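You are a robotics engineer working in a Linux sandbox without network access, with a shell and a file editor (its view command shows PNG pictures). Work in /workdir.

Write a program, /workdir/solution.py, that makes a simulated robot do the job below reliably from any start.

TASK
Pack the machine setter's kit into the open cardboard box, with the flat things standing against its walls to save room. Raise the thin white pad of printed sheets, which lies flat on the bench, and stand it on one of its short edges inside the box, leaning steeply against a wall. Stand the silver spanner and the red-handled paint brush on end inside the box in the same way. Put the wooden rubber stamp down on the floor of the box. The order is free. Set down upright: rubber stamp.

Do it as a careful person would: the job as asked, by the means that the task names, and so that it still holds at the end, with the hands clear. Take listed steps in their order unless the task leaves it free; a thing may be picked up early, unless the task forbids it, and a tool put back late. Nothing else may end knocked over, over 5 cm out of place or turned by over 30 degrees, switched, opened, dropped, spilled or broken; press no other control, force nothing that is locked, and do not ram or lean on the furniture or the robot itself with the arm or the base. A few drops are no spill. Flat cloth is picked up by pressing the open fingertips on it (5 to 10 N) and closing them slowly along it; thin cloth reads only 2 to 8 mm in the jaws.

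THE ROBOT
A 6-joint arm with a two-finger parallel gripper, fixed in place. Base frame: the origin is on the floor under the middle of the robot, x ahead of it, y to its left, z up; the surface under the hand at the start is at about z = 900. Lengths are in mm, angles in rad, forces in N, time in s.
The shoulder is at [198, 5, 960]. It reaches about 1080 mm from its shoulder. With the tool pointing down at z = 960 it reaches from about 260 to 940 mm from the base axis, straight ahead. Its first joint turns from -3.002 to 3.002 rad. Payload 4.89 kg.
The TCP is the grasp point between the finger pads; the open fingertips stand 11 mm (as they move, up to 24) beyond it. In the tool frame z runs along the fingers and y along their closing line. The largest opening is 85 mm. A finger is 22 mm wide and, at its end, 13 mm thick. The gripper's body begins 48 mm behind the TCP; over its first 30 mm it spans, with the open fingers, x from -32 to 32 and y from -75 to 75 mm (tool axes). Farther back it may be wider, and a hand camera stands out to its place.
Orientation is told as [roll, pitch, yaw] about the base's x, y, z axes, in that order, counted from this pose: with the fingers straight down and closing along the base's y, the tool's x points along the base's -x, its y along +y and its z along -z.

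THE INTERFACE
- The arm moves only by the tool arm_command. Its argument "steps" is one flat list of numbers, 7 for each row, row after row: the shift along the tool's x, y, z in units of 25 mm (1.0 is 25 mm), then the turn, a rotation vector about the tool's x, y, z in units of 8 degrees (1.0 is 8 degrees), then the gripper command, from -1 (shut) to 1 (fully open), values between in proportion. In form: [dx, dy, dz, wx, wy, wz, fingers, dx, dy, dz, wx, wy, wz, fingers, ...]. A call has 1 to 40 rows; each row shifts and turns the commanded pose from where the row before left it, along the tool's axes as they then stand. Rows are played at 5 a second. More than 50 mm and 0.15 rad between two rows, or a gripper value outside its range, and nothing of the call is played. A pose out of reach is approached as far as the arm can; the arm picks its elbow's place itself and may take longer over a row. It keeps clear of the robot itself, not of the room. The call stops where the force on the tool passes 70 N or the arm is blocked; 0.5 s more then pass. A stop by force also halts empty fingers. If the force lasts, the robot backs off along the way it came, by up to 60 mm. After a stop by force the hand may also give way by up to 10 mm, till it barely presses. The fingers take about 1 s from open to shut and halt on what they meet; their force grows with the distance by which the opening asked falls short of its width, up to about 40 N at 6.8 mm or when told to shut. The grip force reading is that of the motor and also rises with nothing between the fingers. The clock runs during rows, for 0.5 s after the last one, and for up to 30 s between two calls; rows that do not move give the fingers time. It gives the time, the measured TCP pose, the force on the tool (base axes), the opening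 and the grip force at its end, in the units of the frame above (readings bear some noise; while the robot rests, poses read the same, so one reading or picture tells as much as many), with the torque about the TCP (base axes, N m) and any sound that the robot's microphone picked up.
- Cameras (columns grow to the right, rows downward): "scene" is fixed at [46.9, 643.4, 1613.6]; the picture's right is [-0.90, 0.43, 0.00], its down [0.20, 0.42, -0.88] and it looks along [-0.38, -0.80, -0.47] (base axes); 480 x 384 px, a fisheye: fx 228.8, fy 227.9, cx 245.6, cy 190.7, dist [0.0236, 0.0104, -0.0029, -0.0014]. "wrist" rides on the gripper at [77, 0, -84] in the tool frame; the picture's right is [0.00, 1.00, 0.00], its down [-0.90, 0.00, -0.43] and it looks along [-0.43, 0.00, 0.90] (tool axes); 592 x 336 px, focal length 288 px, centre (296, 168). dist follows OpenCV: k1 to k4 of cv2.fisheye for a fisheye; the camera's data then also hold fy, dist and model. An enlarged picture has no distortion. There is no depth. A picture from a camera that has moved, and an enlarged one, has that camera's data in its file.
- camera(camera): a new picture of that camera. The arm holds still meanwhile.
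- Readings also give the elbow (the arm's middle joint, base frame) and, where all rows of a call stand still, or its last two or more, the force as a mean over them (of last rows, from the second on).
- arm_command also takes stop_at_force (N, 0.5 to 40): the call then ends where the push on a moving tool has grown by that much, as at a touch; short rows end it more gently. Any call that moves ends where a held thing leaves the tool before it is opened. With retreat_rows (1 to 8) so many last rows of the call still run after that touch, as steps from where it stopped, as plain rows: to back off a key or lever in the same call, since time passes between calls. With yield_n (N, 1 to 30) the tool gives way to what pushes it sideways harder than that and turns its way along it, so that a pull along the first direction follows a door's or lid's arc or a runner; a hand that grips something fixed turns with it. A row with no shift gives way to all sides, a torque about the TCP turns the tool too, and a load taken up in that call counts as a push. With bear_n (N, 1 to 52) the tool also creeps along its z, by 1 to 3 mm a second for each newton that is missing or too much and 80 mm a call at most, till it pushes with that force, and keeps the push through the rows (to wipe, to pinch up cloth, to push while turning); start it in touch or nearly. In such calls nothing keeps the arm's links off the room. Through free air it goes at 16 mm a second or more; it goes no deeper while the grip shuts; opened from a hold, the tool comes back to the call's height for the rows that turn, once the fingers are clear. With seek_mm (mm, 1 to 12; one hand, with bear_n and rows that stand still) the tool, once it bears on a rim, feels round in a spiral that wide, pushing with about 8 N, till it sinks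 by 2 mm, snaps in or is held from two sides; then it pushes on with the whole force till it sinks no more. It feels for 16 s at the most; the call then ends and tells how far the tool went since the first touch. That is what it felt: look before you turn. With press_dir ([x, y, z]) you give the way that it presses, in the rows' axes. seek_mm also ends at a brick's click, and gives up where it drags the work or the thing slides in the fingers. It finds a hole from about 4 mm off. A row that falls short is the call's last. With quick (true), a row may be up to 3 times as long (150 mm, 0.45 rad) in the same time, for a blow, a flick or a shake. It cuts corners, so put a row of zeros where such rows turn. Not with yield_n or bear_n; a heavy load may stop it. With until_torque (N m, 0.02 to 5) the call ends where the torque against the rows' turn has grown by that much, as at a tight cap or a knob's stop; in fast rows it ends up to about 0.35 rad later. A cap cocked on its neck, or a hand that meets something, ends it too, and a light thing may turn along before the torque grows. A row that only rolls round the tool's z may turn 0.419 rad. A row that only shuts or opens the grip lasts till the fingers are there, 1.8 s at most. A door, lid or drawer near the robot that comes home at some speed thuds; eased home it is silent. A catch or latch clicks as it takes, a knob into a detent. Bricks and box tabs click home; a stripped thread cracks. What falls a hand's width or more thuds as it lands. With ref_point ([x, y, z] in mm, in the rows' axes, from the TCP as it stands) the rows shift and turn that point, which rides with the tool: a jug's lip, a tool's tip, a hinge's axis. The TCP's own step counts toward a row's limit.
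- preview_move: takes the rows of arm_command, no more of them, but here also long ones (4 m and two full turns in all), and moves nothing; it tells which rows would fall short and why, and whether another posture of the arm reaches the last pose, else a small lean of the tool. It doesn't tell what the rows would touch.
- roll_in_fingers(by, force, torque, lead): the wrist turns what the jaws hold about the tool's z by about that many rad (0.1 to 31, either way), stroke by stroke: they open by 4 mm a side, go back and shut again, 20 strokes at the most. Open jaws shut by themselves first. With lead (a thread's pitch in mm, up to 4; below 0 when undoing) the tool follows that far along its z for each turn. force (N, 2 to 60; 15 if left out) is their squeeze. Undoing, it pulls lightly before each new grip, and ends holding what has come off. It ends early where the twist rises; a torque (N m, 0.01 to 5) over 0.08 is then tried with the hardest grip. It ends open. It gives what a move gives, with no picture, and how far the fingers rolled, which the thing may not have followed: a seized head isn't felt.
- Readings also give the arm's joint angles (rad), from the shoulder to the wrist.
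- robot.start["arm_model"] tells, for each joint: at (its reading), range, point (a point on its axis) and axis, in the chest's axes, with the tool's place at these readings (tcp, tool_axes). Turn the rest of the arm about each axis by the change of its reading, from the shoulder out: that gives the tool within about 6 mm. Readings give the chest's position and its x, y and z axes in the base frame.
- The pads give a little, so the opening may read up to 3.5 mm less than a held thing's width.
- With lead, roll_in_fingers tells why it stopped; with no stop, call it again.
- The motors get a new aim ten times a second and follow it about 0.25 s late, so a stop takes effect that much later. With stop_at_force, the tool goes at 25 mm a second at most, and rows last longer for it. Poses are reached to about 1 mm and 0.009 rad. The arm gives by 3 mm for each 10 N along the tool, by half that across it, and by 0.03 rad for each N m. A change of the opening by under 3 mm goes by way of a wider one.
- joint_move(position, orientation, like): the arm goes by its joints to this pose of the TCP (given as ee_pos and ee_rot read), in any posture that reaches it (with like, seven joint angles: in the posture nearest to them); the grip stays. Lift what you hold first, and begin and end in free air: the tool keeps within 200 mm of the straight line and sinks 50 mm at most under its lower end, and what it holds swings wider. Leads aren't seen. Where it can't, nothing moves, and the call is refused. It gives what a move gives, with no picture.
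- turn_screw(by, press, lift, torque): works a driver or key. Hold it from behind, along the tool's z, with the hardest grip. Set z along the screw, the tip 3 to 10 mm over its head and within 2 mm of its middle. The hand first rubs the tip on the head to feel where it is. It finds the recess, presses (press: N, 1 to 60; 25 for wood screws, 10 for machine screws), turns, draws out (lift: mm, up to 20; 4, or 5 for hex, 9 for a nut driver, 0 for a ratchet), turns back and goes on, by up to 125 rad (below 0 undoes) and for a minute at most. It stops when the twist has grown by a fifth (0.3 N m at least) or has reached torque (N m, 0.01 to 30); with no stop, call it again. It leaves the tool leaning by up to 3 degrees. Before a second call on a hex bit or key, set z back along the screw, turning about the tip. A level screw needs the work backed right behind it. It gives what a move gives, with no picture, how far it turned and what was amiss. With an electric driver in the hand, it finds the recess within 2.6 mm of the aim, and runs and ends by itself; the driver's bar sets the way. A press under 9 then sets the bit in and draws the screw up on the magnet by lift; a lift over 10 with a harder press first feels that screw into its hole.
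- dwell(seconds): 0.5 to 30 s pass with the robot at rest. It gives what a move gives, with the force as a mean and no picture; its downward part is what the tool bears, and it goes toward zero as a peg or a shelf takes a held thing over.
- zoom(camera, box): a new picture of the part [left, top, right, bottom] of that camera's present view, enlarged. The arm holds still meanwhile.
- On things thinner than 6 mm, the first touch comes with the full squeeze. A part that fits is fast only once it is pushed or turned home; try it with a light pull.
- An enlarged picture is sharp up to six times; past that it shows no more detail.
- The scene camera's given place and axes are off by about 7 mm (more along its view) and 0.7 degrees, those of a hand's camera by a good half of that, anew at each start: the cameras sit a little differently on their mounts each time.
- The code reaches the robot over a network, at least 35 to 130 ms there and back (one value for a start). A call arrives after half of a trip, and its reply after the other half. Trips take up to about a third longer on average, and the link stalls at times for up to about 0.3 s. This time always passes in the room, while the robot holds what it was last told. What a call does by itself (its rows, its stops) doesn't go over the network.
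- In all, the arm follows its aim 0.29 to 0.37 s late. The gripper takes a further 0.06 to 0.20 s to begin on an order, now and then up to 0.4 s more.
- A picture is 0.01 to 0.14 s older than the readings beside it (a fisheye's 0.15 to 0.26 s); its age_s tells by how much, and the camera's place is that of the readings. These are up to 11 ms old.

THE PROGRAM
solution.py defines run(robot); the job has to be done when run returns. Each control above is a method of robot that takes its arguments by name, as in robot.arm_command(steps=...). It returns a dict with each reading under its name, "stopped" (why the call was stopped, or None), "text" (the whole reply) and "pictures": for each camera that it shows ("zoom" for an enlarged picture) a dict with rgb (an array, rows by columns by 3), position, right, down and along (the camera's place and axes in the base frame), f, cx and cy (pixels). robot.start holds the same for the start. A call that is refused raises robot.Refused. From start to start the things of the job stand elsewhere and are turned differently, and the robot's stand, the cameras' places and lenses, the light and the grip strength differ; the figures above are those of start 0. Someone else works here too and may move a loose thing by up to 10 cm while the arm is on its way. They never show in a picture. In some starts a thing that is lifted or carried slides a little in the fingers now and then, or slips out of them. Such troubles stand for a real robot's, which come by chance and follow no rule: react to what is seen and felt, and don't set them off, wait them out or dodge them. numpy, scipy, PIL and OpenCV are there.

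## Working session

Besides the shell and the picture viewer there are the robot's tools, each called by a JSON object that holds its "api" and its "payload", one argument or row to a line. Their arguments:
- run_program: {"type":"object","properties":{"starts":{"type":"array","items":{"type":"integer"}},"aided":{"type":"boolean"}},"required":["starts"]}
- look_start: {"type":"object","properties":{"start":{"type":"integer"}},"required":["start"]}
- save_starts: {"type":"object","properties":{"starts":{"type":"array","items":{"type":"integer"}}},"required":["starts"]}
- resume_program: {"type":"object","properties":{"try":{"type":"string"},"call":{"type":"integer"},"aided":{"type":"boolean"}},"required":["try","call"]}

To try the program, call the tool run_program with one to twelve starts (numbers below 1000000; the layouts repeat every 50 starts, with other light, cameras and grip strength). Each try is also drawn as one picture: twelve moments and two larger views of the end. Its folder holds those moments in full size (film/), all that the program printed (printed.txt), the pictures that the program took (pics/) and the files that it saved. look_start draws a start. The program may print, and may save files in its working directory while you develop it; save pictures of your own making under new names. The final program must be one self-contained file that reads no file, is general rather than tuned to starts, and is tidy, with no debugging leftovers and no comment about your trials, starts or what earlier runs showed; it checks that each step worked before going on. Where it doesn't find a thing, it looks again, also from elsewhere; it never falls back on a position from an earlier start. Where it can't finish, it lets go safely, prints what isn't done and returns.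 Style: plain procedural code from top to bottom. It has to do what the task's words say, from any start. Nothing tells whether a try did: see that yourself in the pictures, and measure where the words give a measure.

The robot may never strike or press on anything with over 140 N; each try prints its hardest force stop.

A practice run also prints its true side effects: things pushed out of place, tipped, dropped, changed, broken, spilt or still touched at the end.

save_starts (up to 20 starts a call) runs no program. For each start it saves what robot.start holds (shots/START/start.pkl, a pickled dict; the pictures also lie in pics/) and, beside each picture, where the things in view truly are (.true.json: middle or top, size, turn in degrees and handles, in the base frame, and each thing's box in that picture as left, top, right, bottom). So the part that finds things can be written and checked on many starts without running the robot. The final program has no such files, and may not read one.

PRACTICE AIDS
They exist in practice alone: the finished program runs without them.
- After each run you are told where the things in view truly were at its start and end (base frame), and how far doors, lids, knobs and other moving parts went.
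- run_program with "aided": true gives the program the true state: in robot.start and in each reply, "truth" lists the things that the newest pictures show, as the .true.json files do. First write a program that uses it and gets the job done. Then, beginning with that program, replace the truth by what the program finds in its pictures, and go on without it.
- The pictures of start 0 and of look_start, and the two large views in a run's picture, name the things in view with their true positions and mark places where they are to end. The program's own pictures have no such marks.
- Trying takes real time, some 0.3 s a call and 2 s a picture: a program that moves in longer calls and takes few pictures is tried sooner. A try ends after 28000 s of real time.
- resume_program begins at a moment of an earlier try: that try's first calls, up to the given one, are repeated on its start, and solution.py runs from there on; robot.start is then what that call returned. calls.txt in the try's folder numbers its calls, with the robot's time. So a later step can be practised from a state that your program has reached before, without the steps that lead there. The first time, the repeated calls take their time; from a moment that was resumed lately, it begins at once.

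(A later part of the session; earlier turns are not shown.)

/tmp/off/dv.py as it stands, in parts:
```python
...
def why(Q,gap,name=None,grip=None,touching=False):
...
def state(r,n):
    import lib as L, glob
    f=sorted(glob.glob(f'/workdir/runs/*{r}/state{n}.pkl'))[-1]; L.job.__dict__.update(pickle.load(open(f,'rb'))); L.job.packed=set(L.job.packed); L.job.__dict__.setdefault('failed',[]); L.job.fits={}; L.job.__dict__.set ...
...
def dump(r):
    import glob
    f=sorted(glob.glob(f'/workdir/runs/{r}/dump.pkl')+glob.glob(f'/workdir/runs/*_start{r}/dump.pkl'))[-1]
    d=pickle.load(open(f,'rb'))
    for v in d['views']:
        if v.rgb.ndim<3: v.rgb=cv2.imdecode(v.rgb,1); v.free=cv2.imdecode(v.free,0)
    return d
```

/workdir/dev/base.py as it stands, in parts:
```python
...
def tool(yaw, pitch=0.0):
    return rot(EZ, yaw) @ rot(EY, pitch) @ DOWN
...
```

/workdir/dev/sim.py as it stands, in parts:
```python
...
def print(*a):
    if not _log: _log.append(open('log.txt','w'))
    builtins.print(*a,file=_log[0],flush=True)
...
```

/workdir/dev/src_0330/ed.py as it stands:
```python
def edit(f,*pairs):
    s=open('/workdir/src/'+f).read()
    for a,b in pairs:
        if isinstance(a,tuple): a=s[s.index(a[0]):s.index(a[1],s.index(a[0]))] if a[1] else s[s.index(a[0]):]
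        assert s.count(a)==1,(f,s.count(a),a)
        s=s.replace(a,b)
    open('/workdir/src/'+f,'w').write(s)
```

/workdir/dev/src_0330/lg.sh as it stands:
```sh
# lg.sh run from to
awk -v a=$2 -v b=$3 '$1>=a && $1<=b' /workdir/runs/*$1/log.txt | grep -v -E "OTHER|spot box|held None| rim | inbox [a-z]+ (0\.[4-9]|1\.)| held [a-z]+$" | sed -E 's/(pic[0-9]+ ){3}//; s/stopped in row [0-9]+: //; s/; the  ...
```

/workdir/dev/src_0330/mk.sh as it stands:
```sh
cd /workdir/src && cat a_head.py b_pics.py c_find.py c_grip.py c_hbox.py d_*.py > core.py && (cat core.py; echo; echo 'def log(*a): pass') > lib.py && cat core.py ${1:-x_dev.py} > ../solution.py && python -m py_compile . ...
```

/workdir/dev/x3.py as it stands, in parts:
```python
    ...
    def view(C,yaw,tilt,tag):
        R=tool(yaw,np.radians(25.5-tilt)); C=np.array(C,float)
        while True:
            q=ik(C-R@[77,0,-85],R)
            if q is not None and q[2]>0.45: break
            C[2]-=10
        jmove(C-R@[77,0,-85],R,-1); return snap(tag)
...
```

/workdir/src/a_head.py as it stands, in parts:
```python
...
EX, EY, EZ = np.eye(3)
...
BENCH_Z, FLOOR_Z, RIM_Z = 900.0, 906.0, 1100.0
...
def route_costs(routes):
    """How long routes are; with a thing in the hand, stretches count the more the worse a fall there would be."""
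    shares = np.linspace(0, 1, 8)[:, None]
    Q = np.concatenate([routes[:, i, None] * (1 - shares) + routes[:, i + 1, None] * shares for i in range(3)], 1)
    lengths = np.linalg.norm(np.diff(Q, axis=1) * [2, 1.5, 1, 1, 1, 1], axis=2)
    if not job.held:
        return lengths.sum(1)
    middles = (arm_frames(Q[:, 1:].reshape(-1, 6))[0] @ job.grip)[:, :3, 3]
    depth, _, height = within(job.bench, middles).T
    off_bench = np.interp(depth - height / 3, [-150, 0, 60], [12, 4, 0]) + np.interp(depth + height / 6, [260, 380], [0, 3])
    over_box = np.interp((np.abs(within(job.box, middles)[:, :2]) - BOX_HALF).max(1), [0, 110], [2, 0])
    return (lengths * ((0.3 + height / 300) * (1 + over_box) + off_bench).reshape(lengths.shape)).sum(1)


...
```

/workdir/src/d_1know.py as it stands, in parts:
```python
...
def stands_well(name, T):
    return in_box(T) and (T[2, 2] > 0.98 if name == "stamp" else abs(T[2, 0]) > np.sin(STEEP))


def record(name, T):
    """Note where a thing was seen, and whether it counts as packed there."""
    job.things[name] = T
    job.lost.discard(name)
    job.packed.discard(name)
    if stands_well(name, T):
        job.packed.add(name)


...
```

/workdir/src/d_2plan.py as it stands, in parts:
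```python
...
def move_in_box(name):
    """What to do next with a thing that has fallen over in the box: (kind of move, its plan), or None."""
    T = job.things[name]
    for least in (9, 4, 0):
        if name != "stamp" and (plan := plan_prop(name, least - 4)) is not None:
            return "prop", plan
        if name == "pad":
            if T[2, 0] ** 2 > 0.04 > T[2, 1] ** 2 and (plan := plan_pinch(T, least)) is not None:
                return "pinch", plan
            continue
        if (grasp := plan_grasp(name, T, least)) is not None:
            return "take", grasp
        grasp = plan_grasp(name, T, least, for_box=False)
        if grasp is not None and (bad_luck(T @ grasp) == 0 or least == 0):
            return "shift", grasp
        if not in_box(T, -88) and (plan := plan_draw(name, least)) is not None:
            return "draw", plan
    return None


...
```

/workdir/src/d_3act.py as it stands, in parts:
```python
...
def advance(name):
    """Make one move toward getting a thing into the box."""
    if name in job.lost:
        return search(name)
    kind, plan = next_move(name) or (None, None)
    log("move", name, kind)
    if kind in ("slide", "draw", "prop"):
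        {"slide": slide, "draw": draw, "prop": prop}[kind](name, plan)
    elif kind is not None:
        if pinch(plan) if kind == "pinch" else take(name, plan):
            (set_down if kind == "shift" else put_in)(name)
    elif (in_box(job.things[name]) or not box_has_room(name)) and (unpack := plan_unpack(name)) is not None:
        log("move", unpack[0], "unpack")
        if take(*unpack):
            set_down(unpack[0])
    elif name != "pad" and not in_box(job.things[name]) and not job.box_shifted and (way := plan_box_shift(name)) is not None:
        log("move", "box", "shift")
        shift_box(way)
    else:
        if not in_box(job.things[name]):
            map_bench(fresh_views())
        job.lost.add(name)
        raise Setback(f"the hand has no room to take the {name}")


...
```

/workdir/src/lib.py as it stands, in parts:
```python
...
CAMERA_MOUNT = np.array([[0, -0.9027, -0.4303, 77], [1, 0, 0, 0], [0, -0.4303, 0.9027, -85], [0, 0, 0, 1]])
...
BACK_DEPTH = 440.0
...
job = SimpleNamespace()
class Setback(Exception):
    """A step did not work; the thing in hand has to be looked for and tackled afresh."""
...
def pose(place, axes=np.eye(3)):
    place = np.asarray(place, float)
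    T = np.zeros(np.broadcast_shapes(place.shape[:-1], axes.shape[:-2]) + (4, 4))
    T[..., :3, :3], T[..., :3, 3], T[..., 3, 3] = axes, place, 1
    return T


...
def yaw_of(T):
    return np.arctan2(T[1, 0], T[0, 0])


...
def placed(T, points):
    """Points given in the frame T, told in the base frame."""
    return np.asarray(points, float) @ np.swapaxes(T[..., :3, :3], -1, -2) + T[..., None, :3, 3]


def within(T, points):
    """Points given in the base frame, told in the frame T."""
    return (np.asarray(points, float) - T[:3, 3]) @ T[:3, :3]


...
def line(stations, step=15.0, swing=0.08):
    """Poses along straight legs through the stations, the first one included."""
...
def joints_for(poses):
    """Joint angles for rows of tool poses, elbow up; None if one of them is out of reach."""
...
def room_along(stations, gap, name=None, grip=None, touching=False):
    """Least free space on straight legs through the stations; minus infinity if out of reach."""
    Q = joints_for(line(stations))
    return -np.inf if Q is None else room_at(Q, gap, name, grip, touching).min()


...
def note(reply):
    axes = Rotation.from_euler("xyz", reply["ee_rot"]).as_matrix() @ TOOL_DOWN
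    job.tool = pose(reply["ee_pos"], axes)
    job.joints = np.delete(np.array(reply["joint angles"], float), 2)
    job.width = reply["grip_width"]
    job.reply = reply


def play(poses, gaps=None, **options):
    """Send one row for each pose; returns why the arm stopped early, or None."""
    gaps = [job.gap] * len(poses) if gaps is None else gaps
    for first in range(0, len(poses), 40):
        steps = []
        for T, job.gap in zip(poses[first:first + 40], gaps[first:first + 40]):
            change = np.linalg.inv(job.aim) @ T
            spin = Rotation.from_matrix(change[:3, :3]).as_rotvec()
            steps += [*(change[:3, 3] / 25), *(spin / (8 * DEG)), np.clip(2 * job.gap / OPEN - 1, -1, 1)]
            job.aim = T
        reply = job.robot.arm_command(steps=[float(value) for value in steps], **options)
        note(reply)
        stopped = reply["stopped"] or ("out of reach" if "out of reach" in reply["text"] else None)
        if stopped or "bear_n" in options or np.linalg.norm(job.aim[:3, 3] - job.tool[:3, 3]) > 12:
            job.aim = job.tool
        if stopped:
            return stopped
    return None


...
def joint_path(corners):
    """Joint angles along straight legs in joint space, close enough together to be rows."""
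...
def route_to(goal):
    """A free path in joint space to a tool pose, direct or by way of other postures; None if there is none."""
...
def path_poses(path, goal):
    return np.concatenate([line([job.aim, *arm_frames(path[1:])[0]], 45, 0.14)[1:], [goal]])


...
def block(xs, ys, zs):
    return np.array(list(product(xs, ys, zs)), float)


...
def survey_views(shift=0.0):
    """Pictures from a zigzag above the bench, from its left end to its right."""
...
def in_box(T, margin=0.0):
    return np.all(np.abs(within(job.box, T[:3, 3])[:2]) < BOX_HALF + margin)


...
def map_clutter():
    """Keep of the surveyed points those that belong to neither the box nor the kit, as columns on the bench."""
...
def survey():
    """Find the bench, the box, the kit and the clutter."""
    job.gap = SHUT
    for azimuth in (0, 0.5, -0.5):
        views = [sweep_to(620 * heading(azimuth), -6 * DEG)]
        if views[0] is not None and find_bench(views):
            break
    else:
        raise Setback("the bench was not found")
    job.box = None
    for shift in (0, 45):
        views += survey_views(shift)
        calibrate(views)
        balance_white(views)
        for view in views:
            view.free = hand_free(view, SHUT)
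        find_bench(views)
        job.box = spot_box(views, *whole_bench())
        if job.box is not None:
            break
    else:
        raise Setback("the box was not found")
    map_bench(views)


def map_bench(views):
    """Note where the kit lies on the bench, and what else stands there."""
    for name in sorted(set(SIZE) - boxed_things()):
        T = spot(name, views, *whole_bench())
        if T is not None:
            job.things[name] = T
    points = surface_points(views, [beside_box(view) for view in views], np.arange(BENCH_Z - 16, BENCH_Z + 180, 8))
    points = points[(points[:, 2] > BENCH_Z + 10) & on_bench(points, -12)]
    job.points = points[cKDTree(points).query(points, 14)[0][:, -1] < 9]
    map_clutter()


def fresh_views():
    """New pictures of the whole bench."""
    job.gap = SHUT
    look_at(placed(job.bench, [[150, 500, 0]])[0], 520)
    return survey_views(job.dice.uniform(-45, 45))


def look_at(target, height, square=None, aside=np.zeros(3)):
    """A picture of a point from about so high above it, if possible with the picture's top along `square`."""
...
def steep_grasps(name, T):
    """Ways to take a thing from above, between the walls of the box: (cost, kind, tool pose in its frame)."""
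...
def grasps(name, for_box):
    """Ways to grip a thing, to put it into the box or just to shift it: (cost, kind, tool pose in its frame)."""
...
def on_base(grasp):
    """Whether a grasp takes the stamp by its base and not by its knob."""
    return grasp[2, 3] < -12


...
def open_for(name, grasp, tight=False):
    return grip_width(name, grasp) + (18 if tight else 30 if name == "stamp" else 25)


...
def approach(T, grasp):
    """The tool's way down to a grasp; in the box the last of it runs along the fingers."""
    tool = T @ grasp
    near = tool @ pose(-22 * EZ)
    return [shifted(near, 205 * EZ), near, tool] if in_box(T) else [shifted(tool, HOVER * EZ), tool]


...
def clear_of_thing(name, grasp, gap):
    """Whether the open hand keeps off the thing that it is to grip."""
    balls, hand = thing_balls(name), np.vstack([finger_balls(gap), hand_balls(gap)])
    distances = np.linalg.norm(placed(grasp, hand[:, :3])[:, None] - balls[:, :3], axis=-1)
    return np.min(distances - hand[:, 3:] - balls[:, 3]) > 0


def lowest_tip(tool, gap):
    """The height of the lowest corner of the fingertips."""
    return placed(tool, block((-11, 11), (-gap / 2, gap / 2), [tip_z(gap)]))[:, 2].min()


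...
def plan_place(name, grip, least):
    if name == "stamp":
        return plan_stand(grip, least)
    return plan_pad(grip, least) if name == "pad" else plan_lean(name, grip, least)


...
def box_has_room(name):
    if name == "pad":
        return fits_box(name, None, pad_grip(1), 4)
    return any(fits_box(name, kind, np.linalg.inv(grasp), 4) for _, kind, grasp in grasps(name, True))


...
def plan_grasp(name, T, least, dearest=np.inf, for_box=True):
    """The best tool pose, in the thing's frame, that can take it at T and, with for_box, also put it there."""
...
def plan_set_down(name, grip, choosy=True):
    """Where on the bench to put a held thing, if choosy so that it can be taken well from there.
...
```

View /workdir/tmp.png

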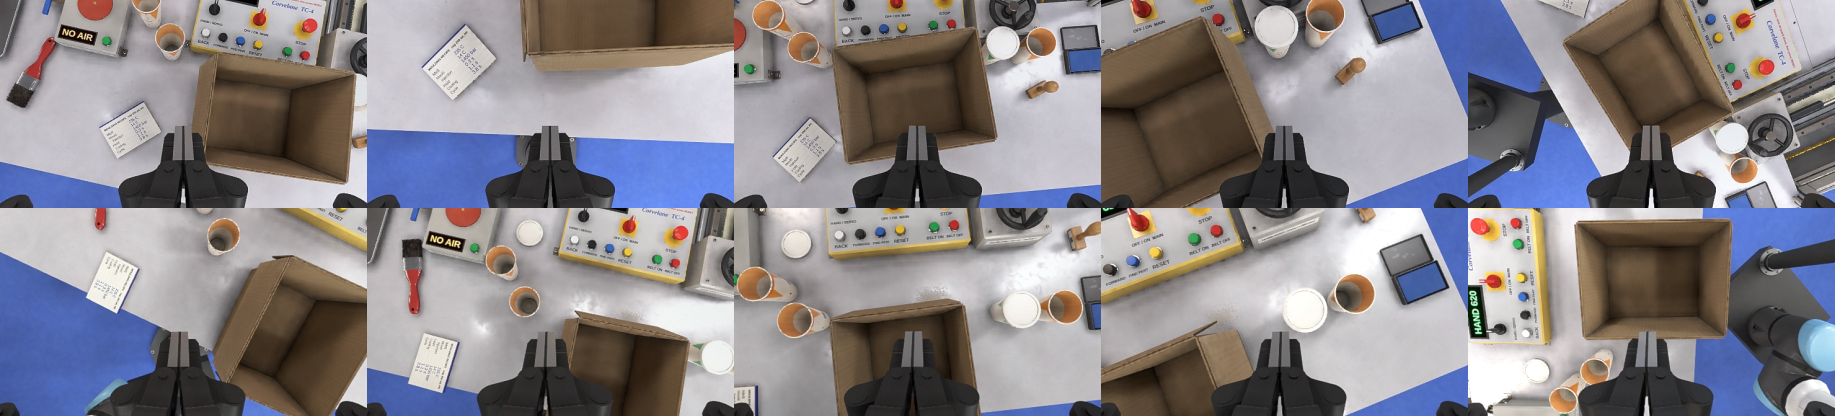

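```bash
cd /workdir/src; sed -n 72,125p b_pics.py; cat > q.py <<'E'
from dv import *
from lib import *
for r in ('034_start146','039_start167','039_start168'):
    d=dump(r); job.__dict__.update(d['job'])
    print(r,job.bench_ends.round(),[within(job.bench,v.pose[:3,3]).round().astype(int).tolist() for v in d['views'][:16]])
E
python q.py
```

```text
    return cv2.GaussianBlur(image, (0, 0), sigma)


def log_colour(view):
    return np.log(view.rgb.astype(np.float32) + 20) - job.cast


def camera_pose(place, target, top, drop=0.0):
    """The tool pose for a camera at `place` with its picture's top toward `top`, and the target
    seen `drop` rad above the picture's middle."""
    along = unit(target - place)
    right = unit(np.cross(along, top))
    axes = np.column_stack([right, np.cross(along, right), along]) @ turn(EX, -drop)
    return pose(place, axes) @ np.linalg.inv(CAMERA_MOUNT)


# ---------------------------------------------------------------- the survey

def sweep_to(spot, tilt):
    """Swing the camera high over a spot, looking `tilt` rad outward, and take a picture; None if it can't."""
    out = unit((spot - ARM_BASE) * [1, 1, 0])
    for z in np.arange(1430, 1300, -10):
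        place = np.array([spot[0], spot[1], z])
        goal = camera_pose(place, place + out * np.tan(tilt) - EZ, turn(EZ, 12 * DEG) @ out)
        Q = joints_for(goal[None])
        if Q is not None:
            path = joint_path([job.joints, Q[0]])
            links, radii = link_balls(arm_frames(path)[1])
            room = (from_mast(links) - radii).min(1)
            if room.min() >= min(room[0], 6):
                play(path_poses(path, goal))
                return snap()
    return None


def edge_points(view):
    """Where the pale bench top meets the blue floor, on the plane of the top."""
    colour = blur(view.rgb.astype(np.float32), 0.8)
    blue = (colour[..., 2] - colour[..., 0]) / (colour[..., 2] + colour[..., 0] + 10)
    floor = cv2.morphologyEx((blue > 0.27).astype(np.uint8), cv2.MORPH_OPEN, np.ones((5, 5)))
    shade = colour[..., 0]
    bright, dark = cv2.dilate(shade, np.ones((7, 7))), cv2.erode(shade, np.ones((7, 7)))
    pale = cv2.morphologyEx(((np.abs(blue) < 0.15) & (shade > 80)).astype(np.uint8), cv2.MORPH_OPEN, np.ones((7, 7)))
    near = (cv2.dilate(floor, np.ones((7, 7))) & cv2.dilate(pale, np.ones((7, 7))) & view.free) > 0
    level = np.where(near, shade - (bright + dark) / 2, np.nan)
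    spots = []
    for step, a, b in (((1, 0), level[:, :-1], level[:, 1:]), ((0, 1), level[:-1], level[1:])):
        v, u = np.nonzero(a * b < 0)
        spots.append(np.column_stack([u, v]) + np.outer(a[v, u] / (a[v, u] - b[v, u]), step))
    return at_height(view, np.vstack(spots), BENCH_Z)


def find_bench(views):
    """Set the bench's frame: origin on its front edge, x into the bench, y along the edge."""
034_start146 [-671.  892.] [[59, 440, 534], [77, 609, 534], [234, 588, 533], [128, 501, 535], [239, 412, 533], [130, 323, 533], [240, 233, 534], [129, 143, 535], [240, 53, 535], [132, -38, 434], [240, -128, 523], [241, -307, 424], [281, -126, 534], [229, 132, 182], [108, 324, 229], [33, 319, 413]]
039_start167 [-662.  896.] [[111, 436, 530], [97, 628, 526], [243, 595, 528], [130, 500, 528], [241, 414, 529], [132, 319, 530], [245, 230, 529], [135, 139, 529], [243, 52, 531], [246, -130, 480], [246, -310, 421], [139, -104, 529], [134, -105, 525], [172, -106, 522], [407, -580, 248], [406, -583, 252]]
039_start168 [-675.  935.] [[238, 6, 532], [58, 588, 532], [216, 579, 535], [122, 504, 533], [234, 416, 533], [123, 325, 533], [235, 237, 532], [126, 147, 533], [236, 56, 533], [127, -33, 533], [239, -122, 533], [131, -213, 534], [242, -301, 532], [133, -393, 534], [243, -481, 532], [115, -547, 532]]
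```

```bash
cd /workdir/src; cat > q2.py <<'E'
from ed import edit
edit('d_1know.py',
('''        raise Setback("the box was not found")
    map_bench(views)
''','''        raise Setback("the box was not found")
    job.points = placed(job.bench, block(np.arange(20, BACK_DEPTH, 30), np.arange(*job.bench_ends, 30), [150]))
    map_clutter()
    map_bench(filled_in(views))


def filled_in(views):
    """These pictures, and more of the stretches of the bench that the sweep could not reach."""
    for count, along in enumerate(np.arange(500, job.bench_ends[0] + 120, -80)):
        if min(abs(within(job.bench, view.pose[:3, 3])[1] - along) for view in views) > 55:
            try:
                views = views + [look_at(placed(job.bench, [[160 if count % 2 else 270, along, 0]])[0], 500, yaw_of(job.bench))]
            except Setback:
                continue
    return views
'''),
('''    return survey_views(job.dice.uniform(-45, 45))
''','''    return filled_in(survey_views(job.dice.uniform(-45, 45)))
'''),
)
edit('a_head.py',
('''        reply = job.robot.arm_command(steps=[float(value) for value in steps], **options)
        note(reply)
''','''        try:
            reply = job.robot.arm_command(steps=[float(value) for value in steps], **options)
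        except job.robot.Refused as refusal:
            job.aim = job.tool
            raise Setback(f"a move was refused: {refusal}") from None
        note(reply)
'''),
)
E
python q2.py; sh mk.sh; grep -n "def block" -A4 *_*.py | head; cat > q.py <<'E'
from dv import *
from lib import *
import lib as L
for r in ('034_start146','039_start167','039_start168','041_start192','041_start177'):
    d=dump(r); job.__dict__.update(d['job']); views=[v for v in d['views'][:16] if v.box is None]; job.things={}; job.held=None; job.width=job.gap=0
    job.aim=job.tool=views[-1].tool; job.joints=joints_for(job.tool[None])[0]
    job.points = placed(job.bench, block(np.arange(20, BACK_DEPTH, 30), np.arange(*job.bench_ends, 30), [150])); map_clutter()
    def travel(goal):
        p=route_to(goal); print('   route',None if p is None else len(path_poses(p,goal)),end=' '); job.aim=job.tool=goal; job.joints=joints_for(goal[None])[0]
    def snap():
        P=job.tool@CAMERA_MOUNT; print(within(job.bench,P[:3,3]).round(),(job.bench[:3,:3].T@P[:3,:3]).T[1:].round(2).tolist()); return SimpleNamespace(pose=P)
    L.travel,L.snap=travel,snap
    t0=time.time(); print(r,len(views)); filled_in(views); print(time.time()-t0)
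E
python q.py
```

```text
b_pics.py:54:def block(xs, ys, zs):
b_pics.py-55-    return np.array(list(product(xs, ys, zs)), float)
b_pics.py-56-
b_pics.py-57-
b_pics.py-58-def hand_free(view, gap):
034_start146 12
   route 34 [ 160. -220.  460.] [[0.99, 0.0, 0.16], [0.16, -0.0, -0.99]]
   route 10 [ 160. -380.  500.] [[0.49, 0.86, 0.16], [0.08, 0.14, -0.99]]
   route 10 [ 270. -460.  500.] [[-0.49, 0.86, 0.16], [-0.08, 0.14, -0.99]]
   route 10 [ 160. -540.  420.] [[0.49, 0.86, 0.16], [0.08, 0.14, -0.99]]
1.2120957374572754
039_start167 11
   route 34 [160. -60. 500.] [[0.99, -0.0, 0.16], [0.16, 0.0, -0.99]]
   route 7 [ 160. -220.  500.] [[0.99, -0.0, 0.16], [0.16, 0.0, -0.99]]
   route 7 [ 160. -380.  500.] [[0.86, 0.49, 0.16], [0.14, 0.08, -0.99]]
   route 10 [ 270. -460.  500.] [[0.0, 0.99, 0.16], [0.0, 0.16, -0.99]]
   route 10 [ 139. -512.  460.] [[0.85, 0.5, 0.17], [0.18, 0.02, -0.98]]
1.644002914428711
039_start168 16
0.0008273124694824219
041_start192 12
   route 33 [ 160. -220.  460.] [[0.99, -0.0, 0.16], [0.16, 0.0, -0.99]]
   route 10 [ 160. -380.  500.] [[0.49, 0.86, 0.16], [0.08, 0.14, -0.99]]
   route 10 [ 270. -460.  500.] [[-0.49, 0.86, 0.16], [-0.08, 0.14, -0.99]]
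0.82220458984375
041_start177 11
   route 33 [160. -60. 500.] [[0.99, -0.0, 0.16], [0.16, -0.0, -0.99]]
   route 7 [ 160. -220.  500.] [[0.99, -0.0, 0.16], [0.16, -0.0, -0.99]]
   route 7 [ 160. -380.  500.] [[0.86, 0.49, 0.16], [0.14, 0.08, -0.99]]
   route 10 [ 270. -460.  500.] [[0.0, 0.99, 0.16], [0.0, 0.16, -0.99]]
0.6706171035766602
```

```bash
cd /workdir/src; cat > q2.py <<'E'
from ed import edit
edit('d_1know.py',
('''    """Note where a thing was seen, and whether it counts as packed there."""''','''    """Note where a thing was seen, and whether it counts as packed; the stamp only does once it was set down."""'''),
('''    job.packed.discard(name)
    if stands_well(name, T):
        job.packed.add(name)
''','''    if not stands_well(name, T):
        job.packed.discard(name)
    elif name != "stamp":
        job.packed.add(name)
'''),
)
edit('d_2plan.py',
('''        if not in_box(T, -88) and (plan''','''        if not in_box(T, -88) and not stands_well(name, T) and (plan'''),
)
edit('d_3act.py',
('''    elif (in_box(job.things[name]) or not''','''    elif stands_well(name, job.things[name]):
        job.packed.add(name)
    elif (in_box(job.things[name]) or not'''),
)
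edit('a_head.py',
('''    return (lengths * ((0.3 + height / 300) * (1 + over_box) + off_bench).reshape(lengths.shape)).sum(1)''',
'''    from_tall = job.clutter.query(middles * [1, 1, 0] + (BENCH_Z + 80) * EZ, distance_upper_bound=120)[0]
    harm = (0.3 + height / 300) * (1 + over_box) + off_bench + np.interp(from_tall, [30, 120], [3, 0]) * (over_box < 2)
    return (lengths * harm.reshape(lengths.shape)).sum(1)'''),
)
E
python q2.py; sh mk.sh; sh lg.sh 041_start192 155 200 | cut -c1-150;  sh lg.sh 041_start192 700 999 | cut -c1-150; python v15.py 041_start192:60 041_start181:150; sed -n 52,60p ../runs/041_start192/calls.txt
```

```text
 155 setback stamp there is no free way for the arm call60
 700 over pic72 inhand [20.8 0.9 58.9] model [21. 0.4 57.6] tilt 104 model 76 call237
 705 grip 0.68 [-0.6 -0.6 -0.4 0. ] 1.67 pic73 inhand [20.8 0.9 58.6] model [21. 0.4 57.6] tilt 103 model 76
 716 floor True 0.69
 716 grip 0.64 [ 0. -0.5 -1.1 0.1] 1.30 pic74 inhand [20.4 0.1 59.2] model [21.4 0.4 58.1] tilt 103 model 76
 728 inbox spanner 0.39 [528.2 -542.5 991.3 y139.7] err [ 3. -0.9] -3.3 tilt 105 my 75 dz 0 pic75
 728 move stamp take call247
 748 spot stamp 0.92 [213.0 -605.6 939.0 y75.8] err [-0.8 0.9] 0.8 tilt 0 pic76
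 757 shut 31.30 32.00
 771 call255 STOP the held thing left the tool [] rows 17 p [248.1, -610.7, 1103.2] w 0.0 held stamp since 13.7
 771 call255 SLIP stamp [ 1.3 0.4 19.9] -> [ -5. -12.5 170.5] w 0.0 tilt 0 since 13.7 z 1103.2
 771 setback stamp the stamp slipped out of the fingers call255
 775 MOVED stamp [ 214. -605. 939.] 75.00 -> [ 201. -602. 939.] 62.00 tilt 0 pic77
 775 spot stamp 0.88 [199.7 -600.6 939.0 y59.0] err [0.6 1.8] -3.0 tilt 0 pic77
 775 move stamp take call258
 787 spot stamp 0.91 [199.0 -602.5 939.0 y62.5] err [-1.4 1.6] 0.5 tilt 0 pic78
 795 shut 31.00 32.00
 810 over pic79 inhand [ 1.8 0.3 23.3] model [-0.1 1.2 23. ] tilt 2 model 0 call267
 824 floor True 0.20
 836 MOVED stamp [ 469. -515. 1173.] 96.00 -> [ 468. -516. 945.] 96.00 tilt 0 pic80
 836 inbox spanner 0.36 [528.1 -542.2 991.2 y139.5] err [ 3.2 -1.1] -3.5 tilt 105 my 75 dz 0 pic80
 836 END {'spanner', 'stamp', 'brush'}
 836 cpu 324.21
 836 TRUE {'pad': (0, [906.0, 912.0]), 'spanner': (105, [905.0, 1076.0]), 'brush': (78, [905.0, 1124.0]), 'stamp': (0, [906.0, 984
041_start192:60 base [-335.   42.   60.] {'brush': (array([195., 649.]), 805), 'pad': (array([212., 378.]), 641), 'spanner': (array([132., 836.]), 921), 'stamp': (array([ 456., -423.]), 918)}
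041_start181:150 base [-335.   42.   60.] {'brush': (array([ 39., 559.]), 638), 'pad': (array([138., 284.]), 531), 'spanner': (array([221., 559.]), 759), 'stamp': (array([ 114., -514.]), 715)}
52 99.7 s camera
53 109.7 s arm_command
54 109.7 s camera
55 111.0 s arm_command
56 114.6 s arm_command
57 118.5 s arm_command
58 120.0 s arm_command
59 121.7 s arm_command
60 155.0 s arm_command
```

View /workdir/tmp.png

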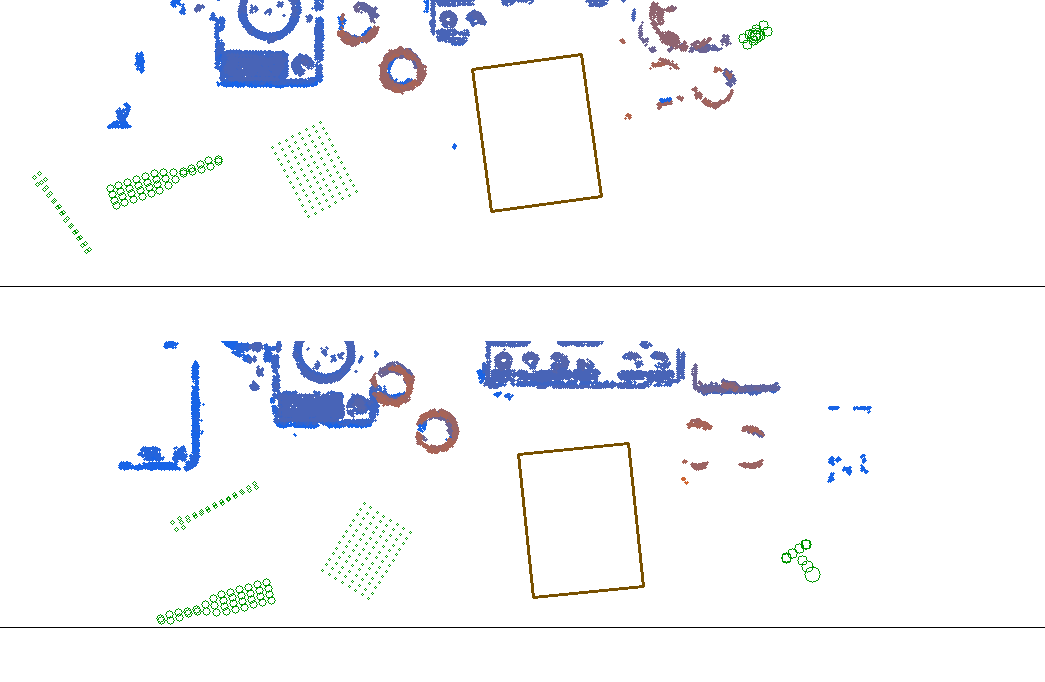

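```bash
cd /workdir/src; cat > q.py <<'E'
from dv import *
from lib import *
import lib as L, collections
state('041_start192',60)
print(job.joints.round(2),within(job.bench,job.tool[:3,3]).round(),job.held,job.width)
plan=plan_place('stamp',job.grip,10) or plan_place('stamp',job.grip,3)
end=joints_for(plan.way[0][None])[0]; print(end.round(2))
print('start',why(job.joints[None],job.width,'stamp',job.grip)); print('end',why(end[None],job.width,'stamp',job.grip))
print(why(joint_path([job.joints,end]),job.width,'stamp',job.grip))
t0=time.time(); print(route_to(plan.way[0]) is not None,time.time()-t0)
state('041_start181',150)
name='stamp';T=job.things[name]; c=collections.Counter(); R=[]
for cost,kind,grasp in list(steep_grasps(name,T))+list(grasps(name,False)):
    gap=open_for(name,grasp,False); tool=T@grasp
    if lowest_tip(tool,gap)<BENCH_Z+1: continue
    Q=joints_for(line(approach(T,grasp))); w=why(Q,gap,name,None,True)
    R.append((room_along(approach(T,grasp),gap,name,None,True),round(cost),on_base(grasp),w)); c[w.split()[0]]+=1
R.sort(key=lambda r:-r[0]); print(c)
for r in R[:5]: print(r)
E
python q.py; sh lg.sh 041_start181 140 352 | cut -c1-150 | grep -v "spot stamp 0.00"
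```

```text
[-1.59  0.96  0.39  1.59  1.1   2.07] [ 449. -424.  204.] stamp 30.6
[-1.27  0.09  1.46  1.78  1.1   2.05]
start other -2 row 0/1 [ 82.   0. -97.  22.] at [ 470. -417.  330.] total -2
end mast 55 row 0/1 link17 at [-185.  -37.  486.] total 55
other -44 row 4/17 [ 82.   0. -97.  22.] at [ 462. -313.  380.] total -44
True 5.008682489395142
Counter({'mast': 97, 'unreachable': 79, 'bench': 25, 'box': 2, 'other': 1})
(np.float64(39.28122584719915), 6, np.True_, 'bench 39 row 5/6 [  0.  30. -33.  19.] at [ 186. -514.   58.] total 39')
(np.float64(38.61520429015047), 7, np.True_, 'bench 39 row 5/6 [  0. -51. -46.  19.] at [ 189. -524.   58.] total 39')
(np.float64(35.32179212556218), 7, np.True_, 'bench 35 row 5/6 [  0.  30. -33.  19.] at [ 165. -484.   54.] total 35')
(np.float64(32.09222705004652), 12, np.False_, 'bench 32 row 5/6 [  0.  36. -36.  19.] at [ 143. -547.   51.] total 32')
(np.float64(32.09222705004652), 12, np.False_, 'bench 32 row 5/6 [  0. -36. -36.  19.] at [ 143. -547.   51.] total 32')
 143 shut 31.10 32.00
 155 call66 STOP the held thing left the tool [] rows 24 p [145.8, -628.8, 1175.9] w 0.0 held stamp since 11.6
 155 call66 SLIP stamp [ 0.3 0.1 20.9] -> [ 48.7 -96.2 299.7] w 0.0 tilt 89 since 11.6 z 1175.9
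 155 setback stamp the stamp slipped out of the fingers call66
 159 MOVED stamp [ 149. -599. 939.] -145.00 -> [ -18. -713. 916.] 80.00 tilt 89 pic29
 159 spot stamp 0.38 [240.4 -821.8 922.0 y67.7] err [ -62.2 -273.3] -12.3 tilt 89 pic29
 172 deep stamp 0.18 [366.3 -533.8 928.8 y44.6] pic34 err [ 243.2 -347.4] -35.4 tilt 89 my 108 dz 13 pic34
 202 spot stamp 0.32 [535.7 -626.7 922.0 y45.0] err [ 181.1 -530.3] -35.0 tilt 89 pic36
 243 spot stamp 0.52 [-23.5 -706.0 922.0 y7.5] err [6. 6.6] -72.5 tilt 89 pic49
 259 spot stamp 0.78 [-16.5 -711.0 916.5 y-100.3] err [ 2.3 -1.1] -0.3 tilt 89 pic50
 259 move stamp None call112
 259 move box shift call112
 287 touch 0.09
 300 MOVED box [ 303. -456. 1000.] -40.00 -> [ 329. -483. 1000.] -40.00 tilt 0 pic51
 303 move stamp None call123
 351 spot brush 0.87 [690.0 100.2 908.5 y-120.5] err [ 1.7 -1.3] -0.5 tilt 0 pic65
 351 spot pad 0.85 [564.5 -164.1 903.0 y103.0] err [-0.7 1.7] 0.0 tilt 0 pic65
 351 spot spanner 0.66 [818.1 -28.3 904.5 y71.7] err [0.6 0.2] -0.3 tilt 1 pic65
 351 spot stamp 0.52 [-23.6 -705.6 922.0 y8.5] err [6.3 6.8] -71.5 tilt 89 pic65
 351 setback stamp the hand has no room to take the stamp call150
```

```bash
cd /workdir/src; cat > q.py <<'E'
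from dv import *
from lib import *
import lib as L, collections
state('041_start181',112)
name='stamp';T=job.things[name]; print(box_has_room(name),T.round(2))
for least in (10,4):
    g=plan_grasp(name,T,least,for_box=False); print(least,g if g is None else (on_base(g),g.round(2)))
    if g is not None:
        t0=time.time(); print(plan_set_down(name,np.linalg.inv(g)) is not None,plan_set_down(name,np.linalg.inv(g),False) is not None,time.time()-t0)
R=[]
for cost,kind,grasp in list(steep_grasps(name,T))+list(grasps(name,False)):
    gap=open_for(name,grasp,False); tool=T@grasp
    if lowest_tip(tool,gap)<BENCH_Z+1: continue
    r=room_along(approach(T,grasp),gap,name,None,True)
    if r>0: print(round(r),round(cost),kind,on_base(grasp),clear_of_thing(name,grasp,gap),gap,within(job.bench,tool[:3,3]).round(),(job.bench[:3,:3].T@tool[:3,:3]).T[[2,0]].round(1).tolist())
E
python q.py
```

```text
True [[-1.8000e-01  2.0000e-02 -9.8000e-01 -1.6510e+01]
 [-9.8000e-01 -0.0000e+00  1.8000e-01 -7.1096e+02]
 [ 0.0000e+00  1.0000e+00  2.0000e-02  9.1650e+02]
 [ 0.0000e+00  0.0000e+00  0.0000e+00  1.0000e+00]]
10 (np.False_, array([[ 0.07, -0.97, -0.25,  3.5 ],
       [ 0.25,  0.26, -0.93, 13.06],
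       [ 0.97,  0.  ,  0.26, 18.38],
       [ 0.  ,  0.  ,  0.  ,  1.  ]]))
False False 2.411384344100952
4 (np.False_, array([[ 0.07, -0.97, -0.25,  3.5 ],
       [ 0.25,  0.26, -0.93, 13.06],
       [ 0.97,  0.  ,  0.26, 18.38],
       [ 0.  ,  0.  ,  0.  ,  1.  ]]))
False False 2.612365961074829
24 12 None False True 62.0 [  99. -530.   30.] [[-0.2, 0.3, -0.9], [0.8, 0.6, -0.0]]
12 15 None False True 62.0 [  97. -531.   32.] [[-0.0, 0.4, -0.9], [0.8, 0.5, 0.2]]
5 8 None False True 62.0 [  99. -527.   29.] [[-0.3, 0.0, -1.0], [0.8, 0.6, -0.2]]
30 15 None False True 62.0 [ 101. -529.   32.] [[-0.4, 0.2, -0.9], [0.8, 0.6, -0.2]]
4 17 None False True 62.0 [  94. -532.   33.] [[0.1, 0.5, -0.8], [0.8, 0.4, 0.4]]
7 3 None False True 62.0 [ 100. -524.   28.] [[-0.3, -0.2, -0.9], [0.8, 0.5, -0.4]]
23 10 None False True 62.0 [ 101. -526.   30.] [[-0.4, -0.1, -0.9], [0.7, 0.6, -0.4]]
5 10 None False True 62.0 [  99. -522.   30.] [[-0.2, -0.4, -0.9], [0.8, 0.5, -0.4]]
28 17 None False True 62.0 [ 102. -527.   33.] [[-0.5, 0.0, -0.8], [0.7, 0.6, -0.4]]
5 17 None False True 62.0 [  98. -520.   33.] [[-0.1, -0.5, -0.8], [0.8, 0.4, -0.4]]
0 19 None False True 62.0 [  93. -533.   33.] [[0.3, 0.6, -0.8], [0.8, 0.3, 0.5]]
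22 4 None False True 62.0 [ 102. -523.   27.] [[-0.5, -0.3, -0.8], [0.7, 0.5, -0.6]]
32 12 None False True 62.0 [ 103. -524.   30.] [[-0.6, -0.2, -0.8], [0.6, 0.6, -0.5]]
18 12 None False True 62.0 [ 100. -521.   30.] [[-0.4, -0.5, -0.8], [0.7, 0.4, -0.5]]
26 19 None False True 62.0 [ 104. -526.   33.] [[-0.6, -0.1, -0.8], [0.6, 0.6, -0.5]]
17 19 None False True 62.0 [  99. -520.   33.] [[-0.3, -0.6, -0.8], [0.8, 0.3, -0.5]]
24 12 None False True 62.0 [  99. -530.   30.] [[-0.2, 0.3, -0.9], [-0.8, -0.6, 0.0]]
5 8 None False True 62.0 [  99. -527.   29.] [[-0.3, 0.0, -1.0], [-0.8, -0.6, 0.2]]
30 15 None False True 62.0 [ 101. -529.   32.] [[-0.4, 0.2, -0.9], [-0.8, -0.6, 0.2]]
12 15 None False True 62.0 [  97. -531.   32.] [[-0.0, 0.4, -0.9], [-0.8, -0.5, -0.2]]
7 3 None False True 62.0 [ 100. -524.   28.] [[-0.3, -0.2, -0.9], [-0.8, -0.5, 0.4]]
5 10 None False True 62.0 [  99. -522.   30.] [[-0.2, -0.4, -0.9], [-0.8, -0.5, 0.4]]
23 10 None False True 62.0 [ 101. -526.   30.] [[-0.4, -0.1, -0.9], [-0.7, -0.6, 0.4]]
5 17 None False True 62.0 [  98. -520.   33.] [[-0.1, -0.5, -0.8], [-0.8, -0.4, 0.4]]
28 17 None False True 62.0 [ 102. -527.   33.] [[-0.5, 0.0, -0.8], [-0.7, -0.6, 0.4]]
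4 17 None False True 62.0 [  94. -532.   33.] [[0.1, 0.5, -0.8], [-0.8, -0.4, -0.4]]
22 4 None False True 62.0 [ 102. -523.   27.] [[-0.5, -0.3, -0.8], [-0.7, -0.5, 0.6]]
18 12 None False True 62.0 [ 100. -521.   30.] [[-0.4, -0.5, -0.8], [-0.7, -0.4, 0.5]]
32 12 None False True 62.0 [ 103. -524.   30.] [[-0.6, -0.2, -0.8], [-0.6, -0.6, 0.5]]
17 19 None False True 62.0 [  99. -520.   33.] [[-0.3, -0.6, -0.8], [-0.8, -0.3, 0.5]]
26 19 None False True 62.0 [ 104. -526.   33.] [[-0.6, -0.1, -0.8], [-0.6, -0.6, 0.5]]
0 19 None False True 62.0 [  93. -533.   33.] [[0.3, 0.6, -0.8], [-0.8, -0.3, -0.5]]
6 4 None True True 92 [ 138. -498.   20.] [[-0.2, -0.1, -1.0], [0.8, 0.6, -0.2]]
24 6 None True True 92 [ 138. -497.   19.] [[-0.3, -0.2, -0.9], [0.8, 0.5, -0.4]]
32 7 None True True 92 [ 139. -497.   19.] [[-0.5, -0.3, -0.8], [0.7, 0.5, -0.6]]
6 4 None True True 92 [ 138. -498.   20.] [[-0.2, -0.1, -1.0], [-0.8, -0.6, 0.2]]
24 6 None True True 92 [ 138. -497.   19.] [[-0.3, -0.2, -0.9], [-0.8, -0.5, 0.4]]
39 7 None True True 92 [ 139. -497.   19.] [[-0.5, -0.3, -0.8], [-0.7, -0.5, 0.6]]
30 6 None True False 51 [ 128. -484.   28.] [[-0.2, 0.3, -0.9], [-0.5, 0.8, 0.4]]
21 7 None True False 51 [ 129. -486.   27.] [[-0.3, 0.5, -0.8], [-0.5, 0.7, 0.6]]
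20 4 None True False 51 [ 151. -518.   29.] [[-0.1, 0.2, -1.0], [-0.6, 0.8, 0.2]]
24 6 None True True 51 [ 153. -520.   28.] [[-0.2, 0.3, -0.9], [-0.5, 0.8, 0.4]]
19 23 (105, 1) False True 62.0 [ 101. -527.   30.] [[-0.4, 0.0, -0.9], [-0.8, -0.6, 0.3]]
```

```bash
cd /workdir/src; wc -l a_head.py b_pics.py c_find.py c_grip.py c_hbox.py d_1know.py d_2plan.py d_3act.py x_dev.py; grep -c . syn.txt; grep NO syn.txt | head; ps aux | grep t39 | head -3; cat mk.sh; cat x_dev.py
```

```text
   519 a_head.py
   226 b_pics.py
   249 c_find.py
   155 c_grip.py
    93 c_hbox.py
   260 d_1know.py
   541 d_2plan.py
   338 d_3act.py
    80 x_dev.py
  2461 total
35
agent     9522  0.0  0.0   4320  2636 ?        S    01:56   0:00 grep t39
cd /workdir/src && cat a_head.py b_pics.py c_find.py c_grip.py c_hbox.py d_*.py > core.py && (cat core.py; echo; echo 'def log(*a): pass') > lib.py && cat core.py ${1:-x_dev.py} > ../solution.py && python -m py_compile ../solution.py


# ---- development wrapper
import pickle, time, traceback
NAMES={"pad of moulding recipe sheets":"pad","open cardboard box":"box","carton":"floor","spanner":"spanner","paint brush":"brush","rubber stamp":"stamp"}
DEV=SimpleNamespace(views=[],truth={},lines=[],others={},n=0,t0=0,ev=[],rest={})
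def tp(t): return np.array(t.get('centre',t.get('top')),float)
def take_truth(truth,where):
    tr={}
    for t in truth or []:
        k=NAMES.get(t['name'])
        if k:
            old=DEV.truth.get(k); DEV.truth[k]=t; tr[k]=t
            if old is not None and k!=job.held and k!='floor' and np.linalg.norm(tp(t)-tp(old))>2.5: log('MOVED',k,tp(old),old.get('yaw'),'->',tp(t),t.get('yaw'),'tilt',t.get('tilt'),where)
        else:
            L=DEV.others.setdefault(t['name'],[]); p=tp(t) if ('centre' in t or 'top' in t) else None
            if p is not None and all(np.linalg.norm(p-q)>4 for q in L):
                if job.reply['t']>60 and L: log('OTHER',t['name'],p,'tilt',t.get('tilt'),'nearest',min(np.linalg.norm(p-q) for q in L),where)
                L.append(p)
    return tr
def snap():
    r=job.robot.camera(camera="wrist"); v=view_of(r["pictures"]["wrist"]); v.truth=r.get('truth'); v.width=job.width
    v.n=len(DEV.views); DEV.views.append(v); v.held=job.held; v.grip=getattr(job,'grip',None); v.box=getattr(job,'box',None); v.things=dict(job.things); v.packed=list(job.packed)
    v.tr=take_truth(v.truth,f'pic{v.n}')
    return v
def fmt(a):
    if isinstance(a,SimpleNamespace):
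        s=f'pic{a.n}'
        t=a.tr.get(a.held)
        if t:
            T=a.tool@a.grip; tl=np.degrees(np.arccos(T[2,2]))
            s+=f" inhand {within(a.tool,tp(t)).round(1)} model {a.grip[:3,3].round(1)} tilt {t.get('tilt')} model {tl:.0f}"
        return s
    if isinstance(a,np.ndarray): return str(a.round(1)) if a.shape!=(4,4) else f'[{a[0,3]:.1f} {a[1,3]:.1f} {a[2,3]:.1f} y{np.degrees(yaw_of(a)):.1f}]'
    if isinstance(a,(float,np.floating)): return f'{a:.2f}'
    return str(a)
def log(*a):
    s=' '.join(fmt(x) for x in a)
    if a[0] in('spot','inbox','deep') and a[3] is not None:
        t=DEV.truth.get('floor' if a[1]=='box' else a[1]); m=180 if a[1] in('box','stamp') else 360
        if t: s+=f" err {within(flat_pose(*tp(t),t['yaw']*DEG),a[3][:3,3])[:2].round(1)} {(np.degrees(yaw_of(a[3]))-t['yaw']+m/2)%m-m/2:.1f} tilt {t.get('tilt')}"
        if t and a[0]!='spot': s+=f" my {np.degrees(np.arccos(a[3][2,2])):.0f} dz {a[3][2,3]-tp(t)[2]:.0f}"
        s+=f' pic{len(DEV.views)-1}'
    if a[0]=='held': DEV.t0=job.reply['t']
    if a[0] in('move','over','setback'): s+=f' call{DEV.n}'; pickle.dump(state(),open(f'state{DEV.n}.pkl','wb'))
    DEV.lines.append(f"{job.reply['t']:6.1f} {s}")
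class Spy:
    def __init__(s,r): s.r=r; s.start=r.start; s.Refused=r.Refused
    def __getattr__(s,k):
        def f(**kw):
            DEV.n+=1; r=getattr(s.r,k)(**kw)
            if k=='arm_command':
                st=r.get('stopped'); snd=[v for kk,v in r.items() if 'sound' in kk and v]
                if 'out of reach' in r['text']: st=r['text'][:200]
                if (st and not('stop_at_force' in kw and 'as was asked' in st)) or snd:
                    DEV.lines.append(f"{r['t']:6.1f} call{DEV.n} STOP {str(st)[:110]} {snd} rows {len(kw['steps'])//7} p {r['ee_pos']} w {r['grip_width']} held {job.held} since {r['t']-DEV.t0:.1f}")
                t=[t for t in r.get('truth') or [] if job.held and NAMES.get(t['name'])==job.held]
                if t:
                    p=within(pose(r['ee_pos'],Rotation.from_euler("xyz",r["ee_rot"]).as_matrix()@TOOL_DOWN),tp(t[0]))
                    old=DEV.rest.get(DEV.t0,job.grip[:3,3] if 0 else p); DEV.rest[DEV.t0]=p
                    if np.linalg.norm(p-old)>2.5: DEV.lines.append(f"{r['t']:6.1f} call{DEV.n} SLIP {job.held} {old.round(1)} -> {p.round(1)} w {r['grip_width']} tilt {t[0]['tilt']} since {r['t']-DEV.t0:.1f} z {r['ee_pos'][2]}")
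            return r
        return f
def state(): return {k:v for k,v in job.__dict__.items() if k not in('robot','reply','dbg')}
def packed_view(v):
    d=dict(v.__dict__); d['rgb']=cv2.imencode('.jpg',v.rgb,[cv2.IMWRITE_JPEG_QUALITY,97,cv2.IMWRITE_JPEG_SAMPLING_FACTOR,cv2.IMWRITE_JPEG_SAMPLING_FACTOR_444])[1]; d['free']=cv2.imencode('.png',v.free)[1]
    return SimpleNamespace(**d)
_run=run
def run(robot):
    t0=time.process_time(); robot=Spy(robot)
    try: _run(robot)
    except Exception: log('CRASH',traceback.format_exc())
    log('cpu',time.process_time()-t0)
    end={k:(t.get('tilt'),t.get('foot_top_z')) for k,t in DEV.truth.items() if k in SIZE}
    log('TRUE',end)
    open('log.txt','w').write('\n'.join(DEV.lines)+'\n')
    pickle.dump(dict(views=[packed_view(v) for v in DEV.views],job=state()),open('dump.pkl','wb'))
    for l in DEV.lines:
        if 'CRASH' in l or 'setback' in l: print(l[-200:])
    print(len(job.packed),'packed')
```

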